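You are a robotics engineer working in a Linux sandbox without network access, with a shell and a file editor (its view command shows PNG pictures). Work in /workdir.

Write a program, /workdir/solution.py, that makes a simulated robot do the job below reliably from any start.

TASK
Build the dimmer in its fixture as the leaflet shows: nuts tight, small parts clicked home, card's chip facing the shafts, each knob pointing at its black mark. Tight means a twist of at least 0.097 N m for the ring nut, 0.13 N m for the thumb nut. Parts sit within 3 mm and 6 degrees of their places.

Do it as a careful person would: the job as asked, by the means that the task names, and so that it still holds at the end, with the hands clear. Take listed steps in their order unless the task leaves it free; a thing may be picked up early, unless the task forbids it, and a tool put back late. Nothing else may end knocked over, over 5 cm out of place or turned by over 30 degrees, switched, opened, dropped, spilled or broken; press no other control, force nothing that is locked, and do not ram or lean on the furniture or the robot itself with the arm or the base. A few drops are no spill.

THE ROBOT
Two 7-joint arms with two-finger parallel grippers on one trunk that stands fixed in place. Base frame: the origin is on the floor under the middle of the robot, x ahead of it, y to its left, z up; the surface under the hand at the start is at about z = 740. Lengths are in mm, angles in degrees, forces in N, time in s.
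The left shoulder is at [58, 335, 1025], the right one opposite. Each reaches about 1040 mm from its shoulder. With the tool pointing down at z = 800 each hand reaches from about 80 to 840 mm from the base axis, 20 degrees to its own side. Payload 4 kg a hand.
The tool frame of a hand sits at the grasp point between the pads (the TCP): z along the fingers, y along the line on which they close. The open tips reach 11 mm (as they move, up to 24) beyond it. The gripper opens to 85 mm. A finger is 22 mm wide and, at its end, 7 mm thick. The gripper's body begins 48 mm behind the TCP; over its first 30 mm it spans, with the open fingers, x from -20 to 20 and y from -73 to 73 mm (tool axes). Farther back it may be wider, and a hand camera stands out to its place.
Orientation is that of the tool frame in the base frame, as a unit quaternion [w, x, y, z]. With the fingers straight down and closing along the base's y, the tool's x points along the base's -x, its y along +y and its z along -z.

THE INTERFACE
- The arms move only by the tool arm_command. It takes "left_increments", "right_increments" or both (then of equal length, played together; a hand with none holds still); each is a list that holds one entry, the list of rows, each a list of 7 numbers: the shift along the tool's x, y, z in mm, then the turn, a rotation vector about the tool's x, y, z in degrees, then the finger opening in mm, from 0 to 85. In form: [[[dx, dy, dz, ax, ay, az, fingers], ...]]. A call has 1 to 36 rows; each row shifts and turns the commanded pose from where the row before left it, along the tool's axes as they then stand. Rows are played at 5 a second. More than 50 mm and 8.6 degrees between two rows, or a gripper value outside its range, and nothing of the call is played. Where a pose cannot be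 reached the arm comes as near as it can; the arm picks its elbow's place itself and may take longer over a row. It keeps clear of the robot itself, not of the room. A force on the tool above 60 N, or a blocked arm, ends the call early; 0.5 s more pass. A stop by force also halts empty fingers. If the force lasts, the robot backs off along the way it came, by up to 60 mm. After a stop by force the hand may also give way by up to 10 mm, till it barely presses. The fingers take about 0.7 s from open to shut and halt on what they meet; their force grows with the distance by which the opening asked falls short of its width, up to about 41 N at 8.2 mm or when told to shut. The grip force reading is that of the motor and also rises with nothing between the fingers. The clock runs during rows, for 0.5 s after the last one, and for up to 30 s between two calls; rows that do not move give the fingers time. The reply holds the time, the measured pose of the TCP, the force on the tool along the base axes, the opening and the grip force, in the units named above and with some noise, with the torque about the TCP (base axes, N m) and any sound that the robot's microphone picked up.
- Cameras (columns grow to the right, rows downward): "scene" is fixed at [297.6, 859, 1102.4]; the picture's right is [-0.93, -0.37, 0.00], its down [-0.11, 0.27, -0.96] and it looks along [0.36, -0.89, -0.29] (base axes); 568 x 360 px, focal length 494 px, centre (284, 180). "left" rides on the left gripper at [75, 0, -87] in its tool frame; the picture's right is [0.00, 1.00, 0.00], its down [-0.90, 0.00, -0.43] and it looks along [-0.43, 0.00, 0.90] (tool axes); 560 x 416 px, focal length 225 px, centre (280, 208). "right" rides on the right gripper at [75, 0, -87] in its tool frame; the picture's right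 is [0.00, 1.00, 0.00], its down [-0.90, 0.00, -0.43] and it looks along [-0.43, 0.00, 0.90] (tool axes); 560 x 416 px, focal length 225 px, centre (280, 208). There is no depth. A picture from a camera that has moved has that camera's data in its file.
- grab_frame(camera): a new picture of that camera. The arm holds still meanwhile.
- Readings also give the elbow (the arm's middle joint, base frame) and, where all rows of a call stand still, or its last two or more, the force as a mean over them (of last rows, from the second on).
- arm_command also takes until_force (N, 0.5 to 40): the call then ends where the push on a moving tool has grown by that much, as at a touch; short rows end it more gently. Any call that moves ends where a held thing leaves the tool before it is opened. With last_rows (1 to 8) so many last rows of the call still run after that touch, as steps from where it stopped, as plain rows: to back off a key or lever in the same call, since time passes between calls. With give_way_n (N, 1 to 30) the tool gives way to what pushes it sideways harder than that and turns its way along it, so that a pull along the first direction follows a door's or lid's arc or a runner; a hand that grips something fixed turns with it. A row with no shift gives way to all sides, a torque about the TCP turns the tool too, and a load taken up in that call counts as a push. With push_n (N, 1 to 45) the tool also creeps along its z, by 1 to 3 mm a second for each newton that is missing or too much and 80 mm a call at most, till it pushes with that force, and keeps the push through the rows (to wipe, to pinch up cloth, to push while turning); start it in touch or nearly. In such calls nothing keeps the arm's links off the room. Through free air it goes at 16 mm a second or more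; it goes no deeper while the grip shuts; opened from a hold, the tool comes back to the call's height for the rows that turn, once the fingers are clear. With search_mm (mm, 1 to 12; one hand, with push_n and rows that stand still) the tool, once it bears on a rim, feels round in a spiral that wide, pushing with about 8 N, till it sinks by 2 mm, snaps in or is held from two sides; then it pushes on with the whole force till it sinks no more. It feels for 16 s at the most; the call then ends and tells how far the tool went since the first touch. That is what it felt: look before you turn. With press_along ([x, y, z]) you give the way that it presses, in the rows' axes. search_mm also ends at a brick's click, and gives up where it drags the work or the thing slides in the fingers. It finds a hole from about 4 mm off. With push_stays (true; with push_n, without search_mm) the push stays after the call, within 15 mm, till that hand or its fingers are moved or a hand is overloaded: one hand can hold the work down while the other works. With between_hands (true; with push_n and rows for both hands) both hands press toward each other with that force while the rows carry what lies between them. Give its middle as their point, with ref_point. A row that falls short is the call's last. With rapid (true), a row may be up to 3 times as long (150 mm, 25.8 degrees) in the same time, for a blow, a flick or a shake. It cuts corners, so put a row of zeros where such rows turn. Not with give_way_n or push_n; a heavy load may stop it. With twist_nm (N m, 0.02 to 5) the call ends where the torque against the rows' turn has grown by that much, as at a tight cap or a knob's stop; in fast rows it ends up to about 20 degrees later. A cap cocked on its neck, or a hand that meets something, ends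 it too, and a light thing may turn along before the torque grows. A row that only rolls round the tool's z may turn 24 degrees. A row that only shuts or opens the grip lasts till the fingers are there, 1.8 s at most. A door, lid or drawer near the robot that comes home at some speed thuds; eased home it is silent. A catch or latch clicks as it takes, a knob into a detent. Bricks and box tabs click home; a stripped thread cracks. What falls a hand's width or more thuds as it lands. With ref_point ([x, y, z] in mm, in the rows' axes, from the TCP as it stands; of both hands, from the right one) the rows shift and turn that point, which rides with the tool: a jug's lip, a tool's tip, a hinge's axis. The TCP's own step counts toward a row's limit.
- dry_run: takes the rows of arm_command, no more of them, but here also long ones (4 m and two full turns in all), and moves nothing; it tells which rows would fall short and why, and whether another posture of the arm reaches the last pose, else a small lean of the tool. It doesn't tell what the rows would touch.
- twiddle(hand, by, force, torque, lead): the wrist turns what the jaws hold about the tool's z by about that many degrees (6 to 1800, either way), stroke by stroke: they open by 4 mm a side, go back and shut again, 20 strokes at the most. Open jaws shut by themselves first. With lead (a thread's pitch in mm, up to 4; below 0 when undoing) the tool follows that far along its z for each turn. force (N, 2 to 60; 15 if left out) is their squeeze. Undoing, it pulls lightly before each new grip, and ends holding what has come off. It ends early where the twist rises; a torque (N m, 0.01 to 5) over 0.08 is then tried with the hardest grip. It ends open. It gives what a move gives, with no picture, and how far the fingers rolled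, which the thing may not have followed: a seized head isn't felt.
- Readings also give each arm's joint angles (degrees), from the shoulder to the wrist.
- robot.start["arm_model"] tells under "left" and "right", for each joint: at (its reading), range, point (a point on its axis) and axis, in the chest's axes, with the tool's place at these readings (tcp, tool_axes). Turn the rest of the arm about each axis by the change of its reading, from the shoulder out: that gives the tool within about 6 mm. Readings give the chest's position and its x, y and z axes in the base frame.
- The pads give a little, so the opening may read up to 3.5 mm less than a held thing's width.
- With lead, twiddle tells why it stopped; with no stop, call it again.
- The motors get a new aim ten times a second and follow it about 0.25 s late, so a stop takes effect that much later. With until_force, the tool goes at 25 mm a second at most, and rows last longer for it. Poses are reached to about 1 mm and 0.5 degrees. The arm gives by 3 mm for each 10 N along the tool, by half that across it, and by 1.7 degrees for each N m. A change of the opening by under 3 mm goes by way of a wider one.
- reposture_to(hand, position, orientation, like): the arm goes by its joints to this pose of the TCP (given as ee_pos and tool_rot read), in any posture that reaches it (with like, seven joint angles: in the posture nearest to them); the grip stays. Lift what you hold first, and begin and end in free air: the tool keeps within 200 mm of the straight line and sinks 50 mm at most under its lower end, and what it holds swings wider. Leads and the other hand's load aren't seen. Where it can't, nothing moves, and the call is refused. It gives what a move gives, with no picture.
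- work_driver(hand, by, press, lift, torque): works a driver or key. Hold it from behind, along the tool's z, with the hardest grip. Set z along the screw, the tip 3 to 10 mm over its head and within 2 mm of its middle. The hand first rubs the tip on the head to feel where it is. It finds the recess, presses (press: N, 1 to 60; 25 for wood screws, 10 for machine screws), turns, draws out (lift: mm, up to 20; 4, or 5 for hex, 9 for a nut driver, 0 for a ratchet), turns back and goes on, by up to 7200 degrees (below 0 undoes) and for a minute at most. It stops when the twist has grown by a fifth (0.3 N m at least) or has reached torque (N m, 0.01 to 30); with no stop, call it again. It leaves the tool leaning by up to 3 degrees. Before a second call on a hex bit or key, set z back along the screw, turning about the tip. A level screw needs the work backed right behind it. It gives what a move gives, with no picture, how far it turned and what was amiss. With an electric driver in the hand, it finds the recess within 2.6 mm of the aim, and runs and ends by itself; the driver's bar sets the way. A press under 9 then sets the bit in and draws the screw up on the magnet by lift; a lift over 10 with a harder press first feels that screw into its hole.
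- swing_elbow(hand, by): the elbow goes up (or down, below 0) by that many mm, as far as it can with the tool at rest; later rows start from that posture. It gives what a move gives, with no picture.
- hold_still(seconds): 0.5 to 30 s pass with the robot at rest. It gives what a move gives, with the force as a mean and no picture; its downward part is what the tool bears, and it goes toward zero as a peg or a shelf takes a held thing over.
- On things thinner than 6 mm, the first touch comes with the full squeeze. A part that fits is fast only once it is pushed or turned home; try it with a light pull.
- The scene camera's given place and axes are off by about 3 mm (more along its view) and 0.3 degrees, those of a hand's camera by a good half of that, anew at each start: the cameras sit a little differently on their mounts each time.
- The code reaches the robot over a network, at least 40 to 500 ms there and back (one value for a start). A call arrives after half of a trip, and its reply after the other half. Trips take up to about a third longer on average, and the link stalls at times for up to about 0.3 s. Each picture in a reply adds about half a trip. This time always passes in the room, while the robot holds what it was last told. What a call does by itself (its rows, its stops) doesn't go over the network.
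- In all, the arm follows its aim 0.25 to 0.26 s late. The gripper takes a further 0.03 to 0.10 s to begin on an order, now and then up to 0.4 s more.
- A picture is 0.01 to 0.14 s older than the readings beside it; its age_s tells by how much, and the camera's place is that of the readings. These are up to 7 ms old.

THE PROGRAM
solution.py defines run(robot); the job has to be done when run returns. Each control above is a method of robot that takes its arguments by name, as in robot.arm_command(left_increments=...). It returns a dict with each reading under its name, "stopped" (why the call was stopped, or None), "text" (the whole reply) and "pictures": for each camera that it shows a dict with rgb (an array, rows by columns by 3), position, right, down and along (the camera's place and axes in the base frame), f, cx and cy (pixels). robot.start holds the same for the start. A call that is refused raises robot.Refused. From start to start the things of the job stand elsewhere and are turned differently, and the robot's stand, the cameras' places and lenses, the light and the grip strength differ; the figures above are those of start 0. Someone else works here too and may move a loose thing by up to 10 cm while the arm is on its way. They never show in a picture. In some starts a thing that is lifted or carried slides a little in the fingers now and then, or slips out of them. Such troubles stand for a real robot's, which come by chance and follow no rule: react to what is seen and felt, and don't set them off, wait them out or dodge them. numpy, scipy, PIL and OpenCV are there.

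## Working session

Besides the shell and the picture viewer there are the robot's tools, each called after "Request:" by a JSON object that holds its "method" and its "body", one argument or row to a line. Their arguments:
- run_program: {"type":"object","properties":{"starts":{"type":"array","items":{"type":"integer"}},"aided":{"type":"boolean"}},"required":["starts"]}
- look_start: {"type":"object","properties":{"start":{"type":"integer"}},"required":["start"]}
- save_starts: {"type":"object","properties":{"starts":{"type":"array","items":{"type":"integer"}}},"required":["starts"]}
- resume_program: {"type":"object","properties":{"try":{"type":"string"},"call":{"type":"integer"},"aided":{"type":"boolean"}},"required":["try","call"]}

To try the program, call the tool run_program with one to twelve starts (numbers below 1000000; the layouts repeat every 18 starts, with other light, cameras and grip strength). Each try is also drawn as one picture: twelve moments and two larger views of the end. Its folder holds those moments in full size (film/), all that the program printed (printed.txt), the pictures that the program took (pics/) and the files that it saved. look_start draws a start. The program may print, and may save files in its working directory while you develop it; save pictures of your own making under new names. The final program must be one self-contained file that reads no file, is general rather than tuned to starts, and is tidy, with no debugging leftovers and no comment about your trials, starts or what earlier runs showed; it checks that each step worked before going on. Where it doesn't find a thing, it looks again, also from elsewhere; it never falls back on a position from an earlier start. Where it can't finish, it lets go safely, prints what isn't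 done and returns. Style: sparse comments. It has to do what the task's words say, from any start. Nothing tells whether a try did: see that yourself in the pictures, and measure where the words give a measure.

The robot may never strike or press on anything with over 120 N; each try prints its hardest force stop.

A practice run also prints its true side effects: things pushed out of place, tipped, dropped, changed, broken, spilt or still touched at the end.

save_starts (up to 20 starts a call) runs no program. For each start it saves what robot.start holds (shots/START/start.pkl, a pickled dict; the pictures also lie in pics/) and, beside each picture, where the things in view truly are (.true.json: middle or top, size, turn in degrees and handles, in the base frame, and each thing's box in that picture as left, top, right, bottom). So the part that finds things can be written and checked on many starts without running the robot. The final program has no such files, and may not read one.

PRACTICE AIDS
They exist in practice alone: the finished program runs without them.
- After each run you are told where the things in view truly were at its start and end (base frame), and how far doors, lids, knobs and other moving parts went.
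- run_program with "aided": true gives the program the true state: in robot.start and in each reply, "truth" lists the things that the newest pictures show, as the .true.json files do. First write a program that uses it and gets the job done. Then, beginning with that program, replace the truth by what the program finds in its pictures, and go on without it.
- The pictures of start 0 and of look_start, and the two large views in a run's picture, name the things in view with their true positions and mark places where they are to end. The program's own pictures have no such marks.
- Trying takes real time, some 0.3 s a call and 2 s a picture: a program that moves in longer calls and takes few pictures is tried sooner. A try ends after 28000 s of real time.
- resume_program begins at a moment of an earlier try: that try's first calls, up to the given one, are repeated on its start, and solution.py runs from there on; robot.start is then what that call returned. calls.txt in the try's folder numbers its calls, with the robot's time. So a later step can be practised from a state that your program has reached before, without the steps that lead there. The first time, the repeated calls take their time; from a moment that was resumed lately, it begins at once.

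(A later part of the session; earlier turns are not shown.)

View /workdir/v/a.png

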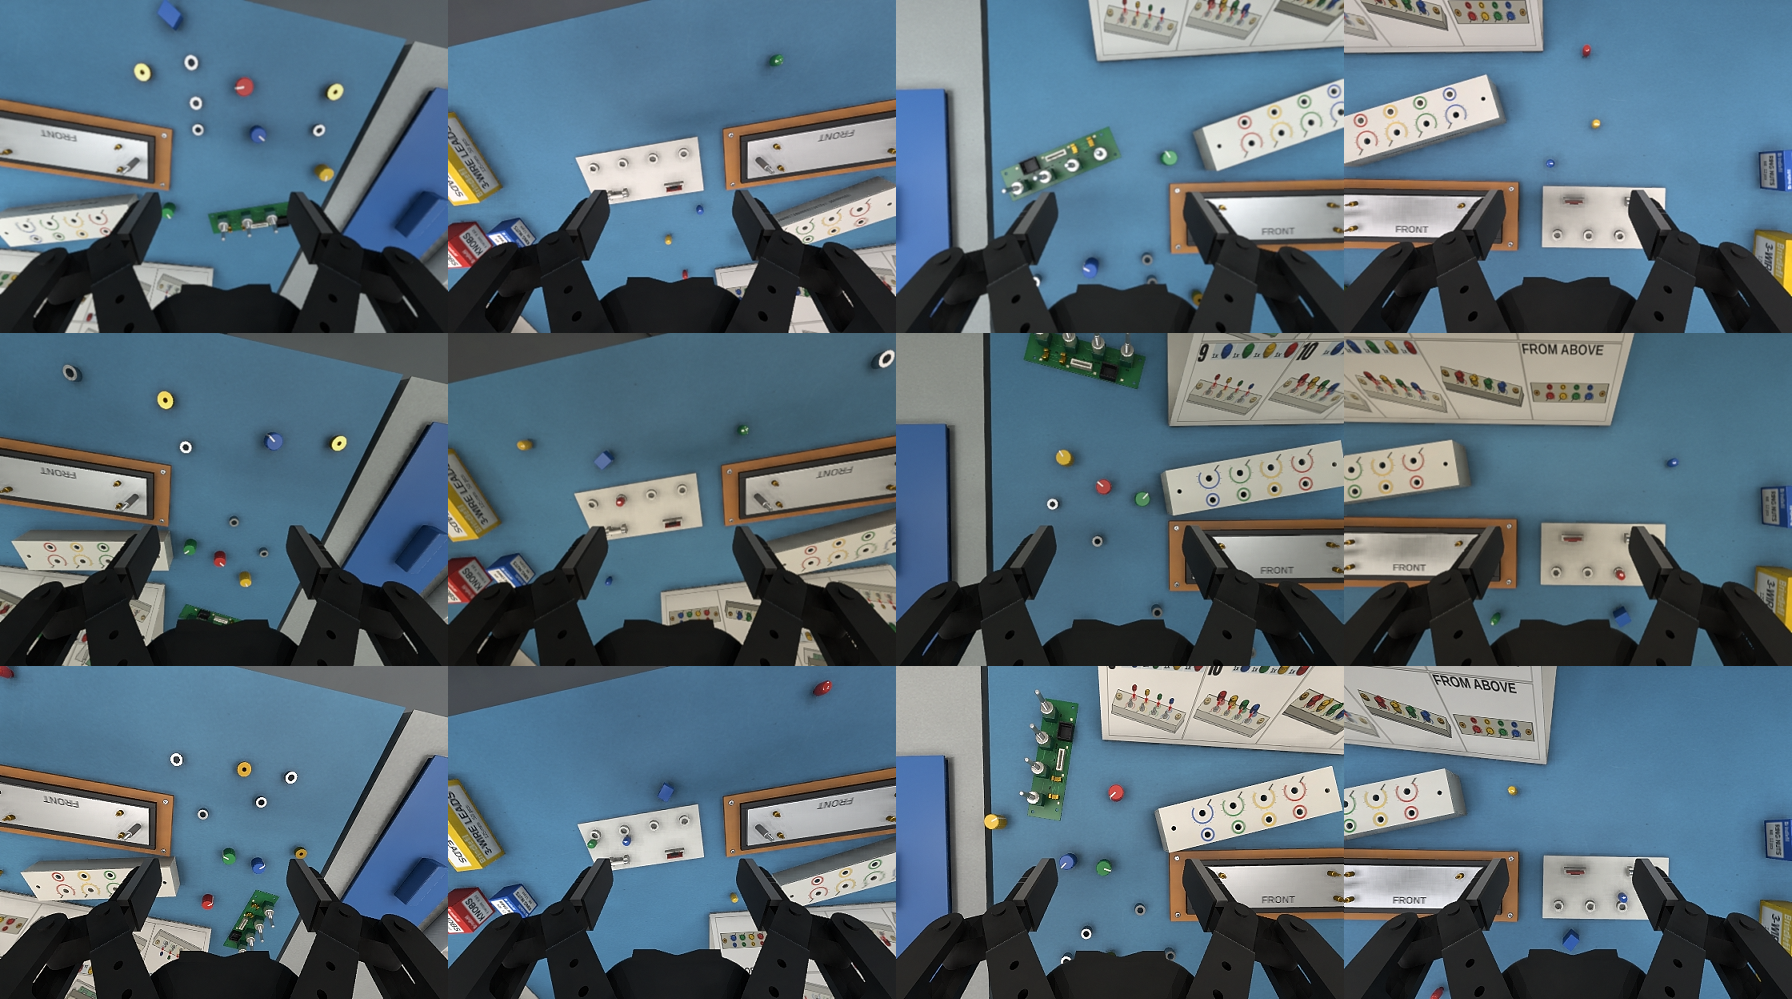

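```bash
cd /workdir && ls -la . src runs v | head -100 && cat src/a_core.py
```

```text
.:
total 80
drwxr-xr-x  8 agent agent 4096 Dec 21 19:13 .
drwxr-xr-x 22 root  root  4096 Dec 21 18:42 ..
-rw-r--r--  1 agent agent 1559 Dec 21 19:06 dev.py
-rw-r--r--  1 agent agent 1326 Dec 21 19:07 g1.pkl
-rw-r--r--  1 agent agent 1302 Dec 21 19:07 g1.py
-rw-r--r--  1 agent agent 4279 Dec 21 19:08 g2.py
-rw-r--r--  1 agent agent 5676 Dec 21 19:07 geo.py
-rw-r--r--  1 agent agent  732 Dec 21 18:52 mont.py
drwxr-xr-x  2 agent agent 4096 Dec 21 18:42 pics
drwxr-xr-x 16 agent agent 4096 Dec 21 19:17 runs
drwxr-xr-x 20 agent agent 4096 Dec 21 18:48 shots
-rw-r--r--  1 agent agent 8012 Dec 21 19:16 solution.py
drwxr-xr-x  2 agent agent 4096 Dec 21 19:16 src
drwxr-xr-x  3 agent agent 4096 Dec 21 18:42 start0
-rw-r--r--  1 agent agent  240 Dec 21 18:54 truth.py
drwxr-xr-x  2 agent agent 4096 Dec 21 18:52 v

runs:
total 64
drwxr-xr-x 16 agent agent 4096 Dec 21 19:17 .
drwxr-xr-x  8 agent agent 4096 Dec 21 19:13 ..
drwxr-xr-x  4 agent agent 4096 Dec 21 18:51 002_start0
drwxr-xr-x  4 agent agent 4096 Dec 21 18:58 003_start0
drwxr-xr-x  4 agent agent 4096 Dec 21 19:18 005_start0
drwxr-xr-x  4 agent agent 4096 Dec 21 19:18 005_start1
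drwxr-xr-x  4 agent agent 4096 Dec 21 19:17 005_start11
drwxr-xr-x  4 agent agent 4096 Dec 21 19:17 005_start13
drwxr-xr-x  4 agent agent 4096 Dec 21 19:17 005_start14
drwxr-xr-x  4 agent agent 4096 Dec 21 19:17 005_start16
drwxr-xr-x  4 agent agent 4096 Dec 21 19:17 005_start17
drwxr-xr-x  4 agent agent 4096 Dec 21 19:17 005_start2
drwxr-xr-x  4 agent agent 4096 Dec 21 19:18 005_start3
drwxr-xr-x  4 agent agent 4096 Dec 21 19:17 005_start5
drwxr-xr-x  4 agent agent 4096 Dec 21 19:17 005_start6
drwxr-xr-x  4 agent agent 4096 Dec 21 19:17 005_start9

src:
total 20
drwxr-xr-x 2 agent agent 4096 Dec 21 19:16 .
drwxr-xr-x 8 agent agent 4096 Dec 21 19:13 ..
-rw-r--r-- 1 agent agent 6488 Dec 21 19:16 a_core.py
-rw-r--r-- 1 agent agent 1524 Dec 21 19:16 z_collect.py

v:
total 22540
drwxr-xr-x 2 agent agent    4096 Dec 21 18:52 .
drwxr-xr-x 8 agent agent    4096 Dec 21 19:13 ..
-rw-r--r-- 1 agent agent 2508162 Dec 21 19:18 a.png
-rw-r--r-- 1 agent agent 4931084 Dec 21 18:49 all0.png
-rw-r--r-- 1 agent agent 4826860 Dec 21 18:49 all1.png
-rw-r--r-- 1 agent agent 5127837 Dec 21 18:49 all2.png
-rw-r--r-- 1 agent agent  322665 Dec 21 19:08 b.png
-rw-r--r-- 1 agent agent 1792743 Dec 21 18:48 left.png
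-rw-r--r-- 1 agent agent 1828403 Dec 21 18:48 right.png
-rw-r--r-- 1 agent agent 1723806 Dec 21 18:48 scene.png
"""Builds the four-channel dimmer in its fixture. Lengths in mm, angles in degrees, forces in N."""
import itertools

import cv2
import numpy as np
from scipy.spatial.transform import Rotation

X, Y, Z = np.eye(3)
FLIP = np.diag([-1.0, 1.0, -1.0])


class Trouble(Exception):
    """A step did not work."""


# ---------------------------------------------------------------- geometry

def rot(v):
    return cv2.Rodrigues(np.radians(np.asarray(v, float)))[0]


def rotvec(R):
    return Rotation.from_matrix(R[:3, :3]).as_rotvec(degrees=True)


def pose(p=(0, 0, 0), R=np.eye(3)):
    T = np.eye(4)
    T[:3, :3], T[:3, 3] = R, p
    return T


def flat(x, y, z, yaw=0.0):
    return pose((x, y, z), rot(Z * yaw))


def inv(T):
    return pose(-T[:3, :3].T @ T[:3, 3], T[:3, :3].T)


def apply(T, P):
    return np.asarray(P, float) @ T[:3, :3].T + T[:3, 3]


def shifted(T, d):
    return pose(T[:3, 3] + d, T[:3, :3])


def unit(v):
    return v / (np.linalg.norm(v, axis=-1, keepdims=True) + 1e-9)


def wrap(a):
    return (a + 180) % 360 - 180


def heading(v):
    return np.degrees(np.arctan2(v[1], v[0]))


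def between(a, b):
    return np.degrees(np.arccos(np.clip(unit(a) @ unit(b), -1, 1)))


def swing(a, b):
    """The shortest rotation vector that takes direction a to b."""
    return unit(np.cross(a, b)) * between(a, b)


def downward(p, yaw=0.0, lean=0.0, toward=0.0):
    """A tool pose with the fingers down, their tips leaning in the direction toward."""
    return pose(p, rot(rot(Z * toward) @ -Y * lean) @ rot(Z * yaw) @ FLIP)


def tip_depth(opening):
    """How far the finger tips reach beyond the TCP."""
    return np.sqrt(57.1 ** 2 - (opening / 2 - 4.9) ** 2) - 32.4


# ---------------------------------------------------------------- arms

UPPER_ARM, FOREARM, HAND = 420.8, 314.4, 309.5
REACH = 729.0


class Arm:
    def __init__(self, robot, name):
        self.robot, self.name = robot, name
        self.side = 1 if name == "left" else -1
        chest = np.array(robot.start["chest position"], float)
        joints = np.array(robot.start["arm_model"][name]["point"], float)
        self.shoulder = chest + [joints[0, 0], joints[0, 1], joints[1, 2]]
        self.fingers = 85.0
        self.read(robot.start)

    def read(self, reply):
        w, x, y, z = reply[self.name + "_tool_rot"]
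        self.now = pose(reply[self.name + "_ee_pos"], Rotation.from_quat([x, y, z, w]).as_matrix())
        self.width = reply[self.name + "_width"]
        self.force = np.array(reply[self.name + "_force"], float)
        self.reply = reply
        return reply

    @property
    def at(self):
        return self.now[:3, 3]

    def bearing(self, p):
        return heading(p - self.shoulder)

    def stretch(self, T):
        return np.linalg.norm(T[:3, 3] - HAND * T[:3, 2] - self.shoulder)

    def wrist_angles(self, T):
        """Bend of the wrist and roll of the hand (0 in mid range), with the elbow up and a little out."""
        span = T[:3, 3] - HAND * T[:3, 2] - self.shoulder
        d, along = np.linalg.norm(span), unit(span)
        a = min((UPPER_ARM ** 2 - FOREARM ** 2 + d * d) / (2 * d), UPPER_ARM)
        up = rot(along * -12 * self.side) @ unit(Z - along * along[2])
        forearm = span - a * along - np.sqrt(UPPER_ARM ** 2 - a * a) * up
        seen = T[:3, :3].T @ forearm
        return between(forearm, T[:3, 2]), heading(seen)

    def reaches(self, T, limit=REACH):
        if not 330 < self.stretch(T) <= limit:
            return False
        bend, roll = self.wrist_angles(T)
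        return 18 < bend < 110 and abs(roll) < 163

    def eased(self, T, limit=REACH - 4):
        """T, leaned just enough to be within reach."""
        axis = rot(Z * self.bearing(T[:3, 3])) @ -Y
        for lean in range(60):
            out = pose(T[:3, 3], rot(axis * lean) @ T[:3, :3])
            if self.stretch(out) <= limit:
                break
        return out

    def split(self, T):
        """T's orientation as a lean and a yaw, the yaw counted along the roll joint's range."""
        lean = swing(-Z, T[:3, 2])
        yaw = heading((rot(-lean) @ T[:3, :3] @ FLIP)[:, 0])
        middle = self.bearing(T[:3, 3]) + 180 + self.wrist_angles(T)[1]
        return lean, middle + wrap(yaw - middle)

    def rows(self, targets, fingers=None, speed=45.0, rest=0):
        """Rows along straight lines through the targets, from where the tool stands."""
        self.fingers = self.fingers if fingers is None else float(np.clip(fingers, 0, 85))
        rows, last = [], self.now
        for T in targets:
            (lean0, yaw0), (lean1, yaw1) = self.split(last), self.split(T)
            if np.linalg.norm(rotvec(inv(last) @ T)) < 12:
                yaw1 = yaw0 + wrap(yaw1 - yaw0)
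            turn = np.hypot(np.linalg.norm(lean1 - lean0), yaw1 - yaw0)
            start = last[:3, 3]
            n = int(np.ceil(max(np.linalg.norm(T[:3, 3] - start) / speed, turn / 7.5, 0.1)))
            for s in np.arange(1, n + 1) / n:
                R = rot(lean0 + s * (lean1 - lean0)) @ rot(Z * (yaw0 + s * (yaw1 - yaw0))) @ FLIP
                here = pose(start + s * (T[:3, 3] - start), R)
                step = inv(last) @ here
                rows.append([*map(float, step[:3, 3]), *map(float, rotvec(step)), self.fingers])
                last = here
        return rows + [self.still()] * rest

    def still(self):
        return [0.0] * 6 + [self.fingers]

    def play(self, rows, **options):
        for i in range(0, len(rows), 36):
            self.read(self.robot.arm_command(**{self.name + "_increments": [rows[i:i + 36]]}, **options))
            if self.reply["stopped"]:
                break
        return self.reply

    def go(self, *targets, fingers=None, speed=45.0, rest=0, **options):
        return self.play(self.rows(targets, fingers, speed, rest), **options)

    def error(self, T):
        return np.linalg.norm(T[:3, 3] - self.at), np.linalg.norm(rotvec(inv(self.now) @ T))


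def together(moves, rest=0):
    """Plays the rows of both arms at once; moves maps each arm to its rows."""
    n = max(map(len, moves.values())) + rest
    robot = next(iter(moves)).robot
    for i in range(0, n, 36):
        reply = robot.arm_command(**{arm.name + "_increments": [(rows + [arm.still()] * n)[i:min(i + 36, n)]]
                                     for arm, rows in moves.items()})
        for arm in moves:
            arm.read(reply)
        if reply["stopped"]:
            break
    return reply
```

```bash
cd /workdir && cat src/z_collect.py && cat geo.py && cat dev.py mont.py truth.py
```

```text
import pickle
def run(robot):
    L,R=Arm(robot,'left'),Arm(robot,'right'); log=[]; out=open('out.txt','w')
    P=[]
    for h in ('left','right'):
        p=robot.start['pictures'][h]; hsv=cv2.cvtColor(p['rgb'],cv2.COLOR_RGB2HSV)
    T={t['name']:t for t in robot.start['truth']}
    c=T['red driver card']['centre']; fx,fy=c[0]-24,c[1]+225
    def pic(a,tag):
        r=robot.grab_frame(camera=a.name)
        log.append(dict(h=a.name,tag=tag,pic=r['pictures'][a.name],now=a.now,w=a.width,truth=r.get('truth')))
    def rep(a,T):
        print(a.name,np.round(a.error(T),1),np.round(a.wrist_angles(T)),a.reply[a.name+'_joint angles'][2:],a.reply[a.name+'_elbow'],a.reply['t'],a.reply['stopped'],file=out,flush=True)
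    def both(f,tag):
        G={a:a.eased(f(a)) for a in (L,R)}
        together({a:a.rows([G[a]]) for a in G},rest=2)
        for a in G: rep(a,G[a]); pic(a,tag)
    both(lambda a:downward((fx-50,fy+215*a.side,900),a.side*10),'near')
    both(lambda a:downward((fx+50,fy+215*a.side,890),a.side*179,25),'far')
    for a,b in ((L,R),(R,L)):
        s=a.side
        for i,G in enumerate([downward((fx-30,fy+50*s,860),s*179,12),downward((fx-10,fy+40*s,850),-s*-90,0),downward((fx+20,fy+50*s,850),0,0),downward((fx+30,fy+50*s,835),0,30)]):
            G=a.eased(G)
            if i==0: together({a:a.rows([G]),b:b.rows([downward((fx-120,fy+400*b.side,900),b.side*(179 if a is L else 20))])},rest=2)
            else: a.go(G,rest=2)
            rep(a,G); pic(a,'cal')
    pickle.dump(log,open('log.pkl','wb'))
"""offline measuring tool: edge fit with free dimensions"""
from dev import *
Z=np.array([0,0,1.])
class M:
    def __init__(s): s.P=[];s.T=[];s.r=[];s.boxes=[];s.cyls=[]
    def add(s,P,T,r=0): P=np.atleast_2d(P); s.P.append(P); s.T.append(np.broadcast_to(T,P.shape)); s.r.append(np.full(len(P),r,float))
    def seg(s,a,b,n=6,r=0):
        a=np.array(a,float);b=np.array(b,float);t=(np.arange(n)+1)/(n+1); s.add(a+t[:,None]*(b-a),(b-a)/np.linalg.norm(b-a),r)
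    def rect(s,x,y,hx,hy,z,nx=6,ny=6):
        for g in(-1,1): s.seg((x+g*hx,y-hy,z),(x+g*hx,y+hy,z),ny); s.seg((x-hx,y+g*hy,z),(x+hx,y+g*hy,z),nx)
    def circ(s,x,y,z,r,n=12,a0=0,a1=360):
        a=np.radians(a0+(a1-a0)*(np.arange(n)+.5)/n); s.add(np.stack([x+r*np.cos(a),y+r*np.sin(a),a*0+z],1),np.stack([-np.sin(a),np.cos(a),0*a],1))
    def box(s,x,y,hx,hy,z0,z1,nx=6,ny=6,nz=0,bottom=False):
        s.boxes.append((x,y,hx,hy,z0,z1))
        if nx: s.rect(x,y,hx,hy,z1,nx,ny)
        if bottom: s.rect(x,y,hx,hy,z0,nx,ny)
        if nz:
            for a in(-1,1):
                for b in(-1,1): s.seg((x+a*hx,y+b*hy,z0),(x+a*hx,y+b*hy,z1),nz)
    def cyl(s,x,y,r,z0,z1,n=12,nz=3,bottom=False):
        s.cyls.append((x,y,r,z0,z1))
        if n: s.circ(x,y,z1,r,n)
        if bottom: s.circ(x,y,z0,r,n or 12)
        if nz:
            for g in(-1,1): s.seg((x,y,z0),(x,y,z1),nz,g*r)
    def done(s): s.P=np.vstack(s.P);s.T=np.vstack(s.T);s.r=np.concatenate(s.r);return s
    def pts(s,C):
        n=np.cross(s.T,s.P-C); n/=np.linalg.norm(n,axis=1)[:,None]+1e-9
        return s.P+n*s.r[:,None]
    def hidden(s,C,X):
        return hidden(s.boxes,s.cyls,C,X)
def hidden(boxes,cyls,C,X,e=.35):
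    D=C-X; D=np.where(abs(D)<1e-6,1e-6,D); h=np.zeros(len(X),bool)
    for x,y,hx,hy,z0,z1 in boxes:
        a=(np.array([x-hx+e,y-hy+e,z0+.05])-X)/D; b=(np.array([x+hx-e,y+hy-e,z1-e])-X)/D
        h|=np.maximum(np.minimum(a,b).max(1),0)<np.minimum(np.maximum(a,b).min(1),1)
    for x,y,r,z0,z1 in cyls:
        o=X[:,:2]-(x,y);A=(D[:,:2]**2).sum(1);B=(o*D[:,:2]).sum(1);q=B*B-A*((o*o).sum(1)-(r-e)**2); sq=np.sqrt(np.maximum(q,0))
        a=(z0+.05-X[:,2])/D[:,2];b=(z1-e-X[:,2])/D[:,2]
        h|=(q>0)&(np.maximum(np.maximum((-B-sq)/A,np.minimum(a,b)),0)<np.minimum((-B+sq)/A,np.maximum(a,b)))
    return h
def cam(l,v):
    p=l['pic'];R=np.stack([p['right'],p['down'],p['along']],1);h=l['h'][0]
    U,_,Vt=np.linalg.svd(R);R=U@Vt
    return p['position']+R@[v[h+'x'],v[h+'y'],v[h+'z']], R@Rot.from_rotvec([v[h+'a'],v[h+'b'],v[h+'c']],degrees=True).as_matrix()
def project(l,v,m,vis=False):
    C,R=cam(l,v);h=l['h'][0]
    Ro=Rot.from_euler('xyz',[v.get('rx',0),v.get('ry',0),v['yaw']],degrees=True).as_matrix(); o=np.array([v['x'],v['y'],v['z']])
    Cl=Ro.T@(C-o); Rl=Ro.T@R; X=m.pts(Cl)
    def pr(X):
        d=(X-Cl)@Rl; q=d[:,:2]/np.maximum(d[:,2:],1); q=q*(1+v[h+'k']*(q*q).sum(1)[:,None])
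        return q*l['pic']['f']*(1+v[h+'f'])+[279.5,207.5]
    u=pr(X)
    if not vis: return u
    t=pr(X+.1*m.T)-u; t/=np.linalg.norm(t,axis=1)[:,None]+1e-9
    ok=~m.hidden(Cl,X)&(u[:,0]>5)&(u[:,0]<554)&(u[:,1]>5)&(u[:,1]<410)
    Rt=q2R(np.array(l['rot'])); Xt=(X@Ro.T+o-l['pos'])@Rt; w=l['w']/2
    ok&=~hidden([(0,g*(w+4),13,6,-30,14) for g in(-1,1)]+[(0,g*(w+20),22,24,-60,-22) for g in(-1,1)]+[(0,0,40,70,-90,-46)],[],np.array([75,0,-87.6]),Xt)
    return u,t,ok
def measure(img,u,t,r):
    n=np.stack([-t[:,1],t[:,0]],1); s=np.arange(-r-1,r+1.01,.25)
    pr=0
    for k in(-1,0,1):
        q=(u[:,None]+k*t[:,None]+s[None,:,None]*n[:,None]).astype(np.float32); pr=pr+cv2.remap(img,q[...,0],q[...,1],cv2.INTER_CUBIC)/3
    g=np.linalg.norm(pr[:,4:]-pr[:,:-4],axis=2); s=s[2:-2]
    pk=(g[:,1:-1]>=g[:,:-2])&(g[:,1:-1]>g[:,2:]); sc=g[:,1:-1]*pk*np.exp(-.5*(s[1:-1]/r*1.3)**2); i=sc.argmax(1)+1; j=np.arange(len(u))
    a,b,c=g[j,i-1],g[j,i],g[j,i+1]
    return n,s[i]+.125*(a-c)/np.minimum(a-2*b+c,-1e-6),b*(sc.max(1)>0)
CAM={h+k:0. for h in 'lr' for k in 'xyzabcfk'}
def fit(views,model,v,free,rs=(5,4,3,2,2,1.5,1.5),prior={}):
    v=dict(v); v0=dict(v)
    for l in views:
        if 'img' not in l: l['img']=cv2.GaussianBlur(l['pic']['rgb'].astype(np.float32),(0,0),.6)
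    for r in rs:
        m=model(v); obs=[]
        for l in views:
            u,t,ok=project(l,v,m,True); n,d,g=measure(l['img'],u,t,r); ok&=g>6
            obs.append((ok,n[ok],(u*n).sum(1)[ok]+d[ok],np.minimum(g[ok]/25,1)))
        def res(v):
            m=model(v); return np.concatenate([(project(l,v,m)[ok]*n).sum(1)-t for l,(ok,n,t,g) in zip(views,obs)])
        r0=res(v); J=np.stack([(res({**v,k:v[k]+1e-3})-r0)/1e-3 for k in free],1); G=np.concatenate([o[3] for o in obs]); dx=np.zeros(len(free))
        W=np.array([prior.get(k,.05) for k in free]); b=np.array([v[k]-v0[k] for k in free])
        for it in range(8):
            e=r0+J@dx; w=G/(1+(e/(.18*r))**2)
            H=J.T@(J*w[:,None])+np.diag(W); dx=-np.linalg.solve(H,J.T@(w*r0)+W*b)
        for k,d in zip(free,dx): v[k]+=d
    sd=np.sqrt(np.diag(np.linalg.inv(H)))*.3
    print('n',len(e),'med',np.median(abs(e)).round(3),' '.join(f'{k}={v[k]:.{4 if k[1:] in("f","k") and len(k)==2 else 2}f}'+(f'(±{s:.1f})' if s>.15 else '') for k,s in zip(free,sd)))
    return v
def draw(l,v,m,scale=3,pad=15,size=None):
    u,t,ok=project(l,v,m,True); lo=np.clip(u[ok].min(0)-pad,0,None).astype(int); hi=(u[ok].max(0)+pad).astype(int)
    im=l['pic']['rgb'][lo[1]:hi[1],lo[0]:hi[0],::-1]
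    if size: scale=size/max(im.shape)
    im=cv2.resize(im,None,fx=scale,fy=scale,interpolation=cv2.INTER_CUBIC)
    for a,b in zip(((u-lo+.5)*scale-.5)[ok],t[ok]): cv2.line(im,tuple(((a-2*b)*8).astype(int)),tuple(((a+2*b)*8).astype(int)),(255,0,255),1,cv2.LINE_AA,3)
    return im
import pickle,numpy as np,cv2
from scipy.spatial.transform import Rotation as Rot
from mont import mont
def q2R(q): return Rot.from_quat([q[1],q[2],q[3],q[0]]).as_matrix()
def proj(p,X):
    d=np.asarray(X,float)-p['position']; z=d@p['along']
    return np.stack([p['cx']+p['f']*(d@p['right'])/z,p['cy']+p['f']*(d@p['down'])/z],-1)
def crop(p,X,r,size=420):
    u=proj(p,X); z=(np.array(X)-p['position'])@p['along']; rp=r*p['f']/z; s=size/(2*rp)
    M=np.array([[-s,0,size/2+s*u[0]],[0,-s,size/2+s*u[1]]])
    return cv2.warpAffine(p['rgb'][...,::-1],M,(size,size),flags=cv2.INTER_CUBIC)
def ortho(p,c,z,hx,hy,res=0.25,yaw=0,grid=10):
    # picture: up = part +x, left = part +y
    a=np.arange(hx,-hx,-res); b=np.arange(hy,-hy,-res); A,B=np.meshgrid(a,b,indexing='ij')
    cs,sn=np.cos(np.radians(yaw)),np.sin(np.radians(yaw))
    X=np.stack([c[0]+cs*A-sn*B,c[1]+sn*A+cs*B,np.full(A.shape,float(z))],-1)
    u=(proj(p,X)-.5).astype(np.float32)
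    im=cv2.remap(np.ascontiguousarray(p['rgb'][...,::-1]),u[...,0],u[...,1],cv2.INTER_CUBIC)
    if grid:
        for v in np.arange(-200,201,grid):
            i=int((hx-v)/res); j=int((hy-v)/res)
            if 0<=i<im.shape[0]: cv2.line(im,(0,i),(10,i),(0,0,255),1); cv2.putText(im,str(v),(12,i+4),0,.35,(0,0,255),1)
            if 0<=j<im.shape[1]: cv2.line(im,(j,0),(j,10),(0,0,255),1); cv2.putText(im,str(v),(j-10,22),0,.33,(0,0,255),1)
            for w in np.arange(-200,201,grid):
                j=int((hy-w)/res)
                if 0<=i<im.shape[0] and 0<=j<im.shape[1]: im[i,j]=(0,0,255)
    return im
import sys,cv2,numpy as np
def mont(files,out,cols=2,scale=1.5,rot=True,crop=None):
    ims=[]
    for f in files:
        im=cv2.imread(f) if isinstance(f,str) else f
        if crop: im=im[crop[1]:crop[3],crop[0]:crop[2]]
        if rot: im=im[::-1,::-1]
        im=cv2.resize(im,None,fx=scale,fy=scale,interpolation=cv2.INTER_CUBIC)
        if isinstance(f,str): cv2.putText(im,f.split('/')[-1][:-4],(3,14),0,0.5,(0,0,255),1)
        ims.append(im)
    H=max(i.shape[0] for i in ims);W=max(i.shape[1] for i in ims)
    ims=[cv2.copyMakeBorder(i,0,H-i.shape[0],0,W-i.shape[1],0) for i in ims]
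    while len(ims)%cols: ims.append(ims[0]*0)
    cv2.imwrite(out,np.vstack([np.hstack(ims[i:i+cols]) for i in range(0,len(ims),cols)]))
import json
def truth(s):
    T={}
    for c in ['scene','left','right']:
        for t in json.load(open(f'/workdir/shots/{s}/pics/000_{c}.true.json'))['things']:
            T[(t['name'],tuple(t['centre']))]=t
    return list(T.values())
```

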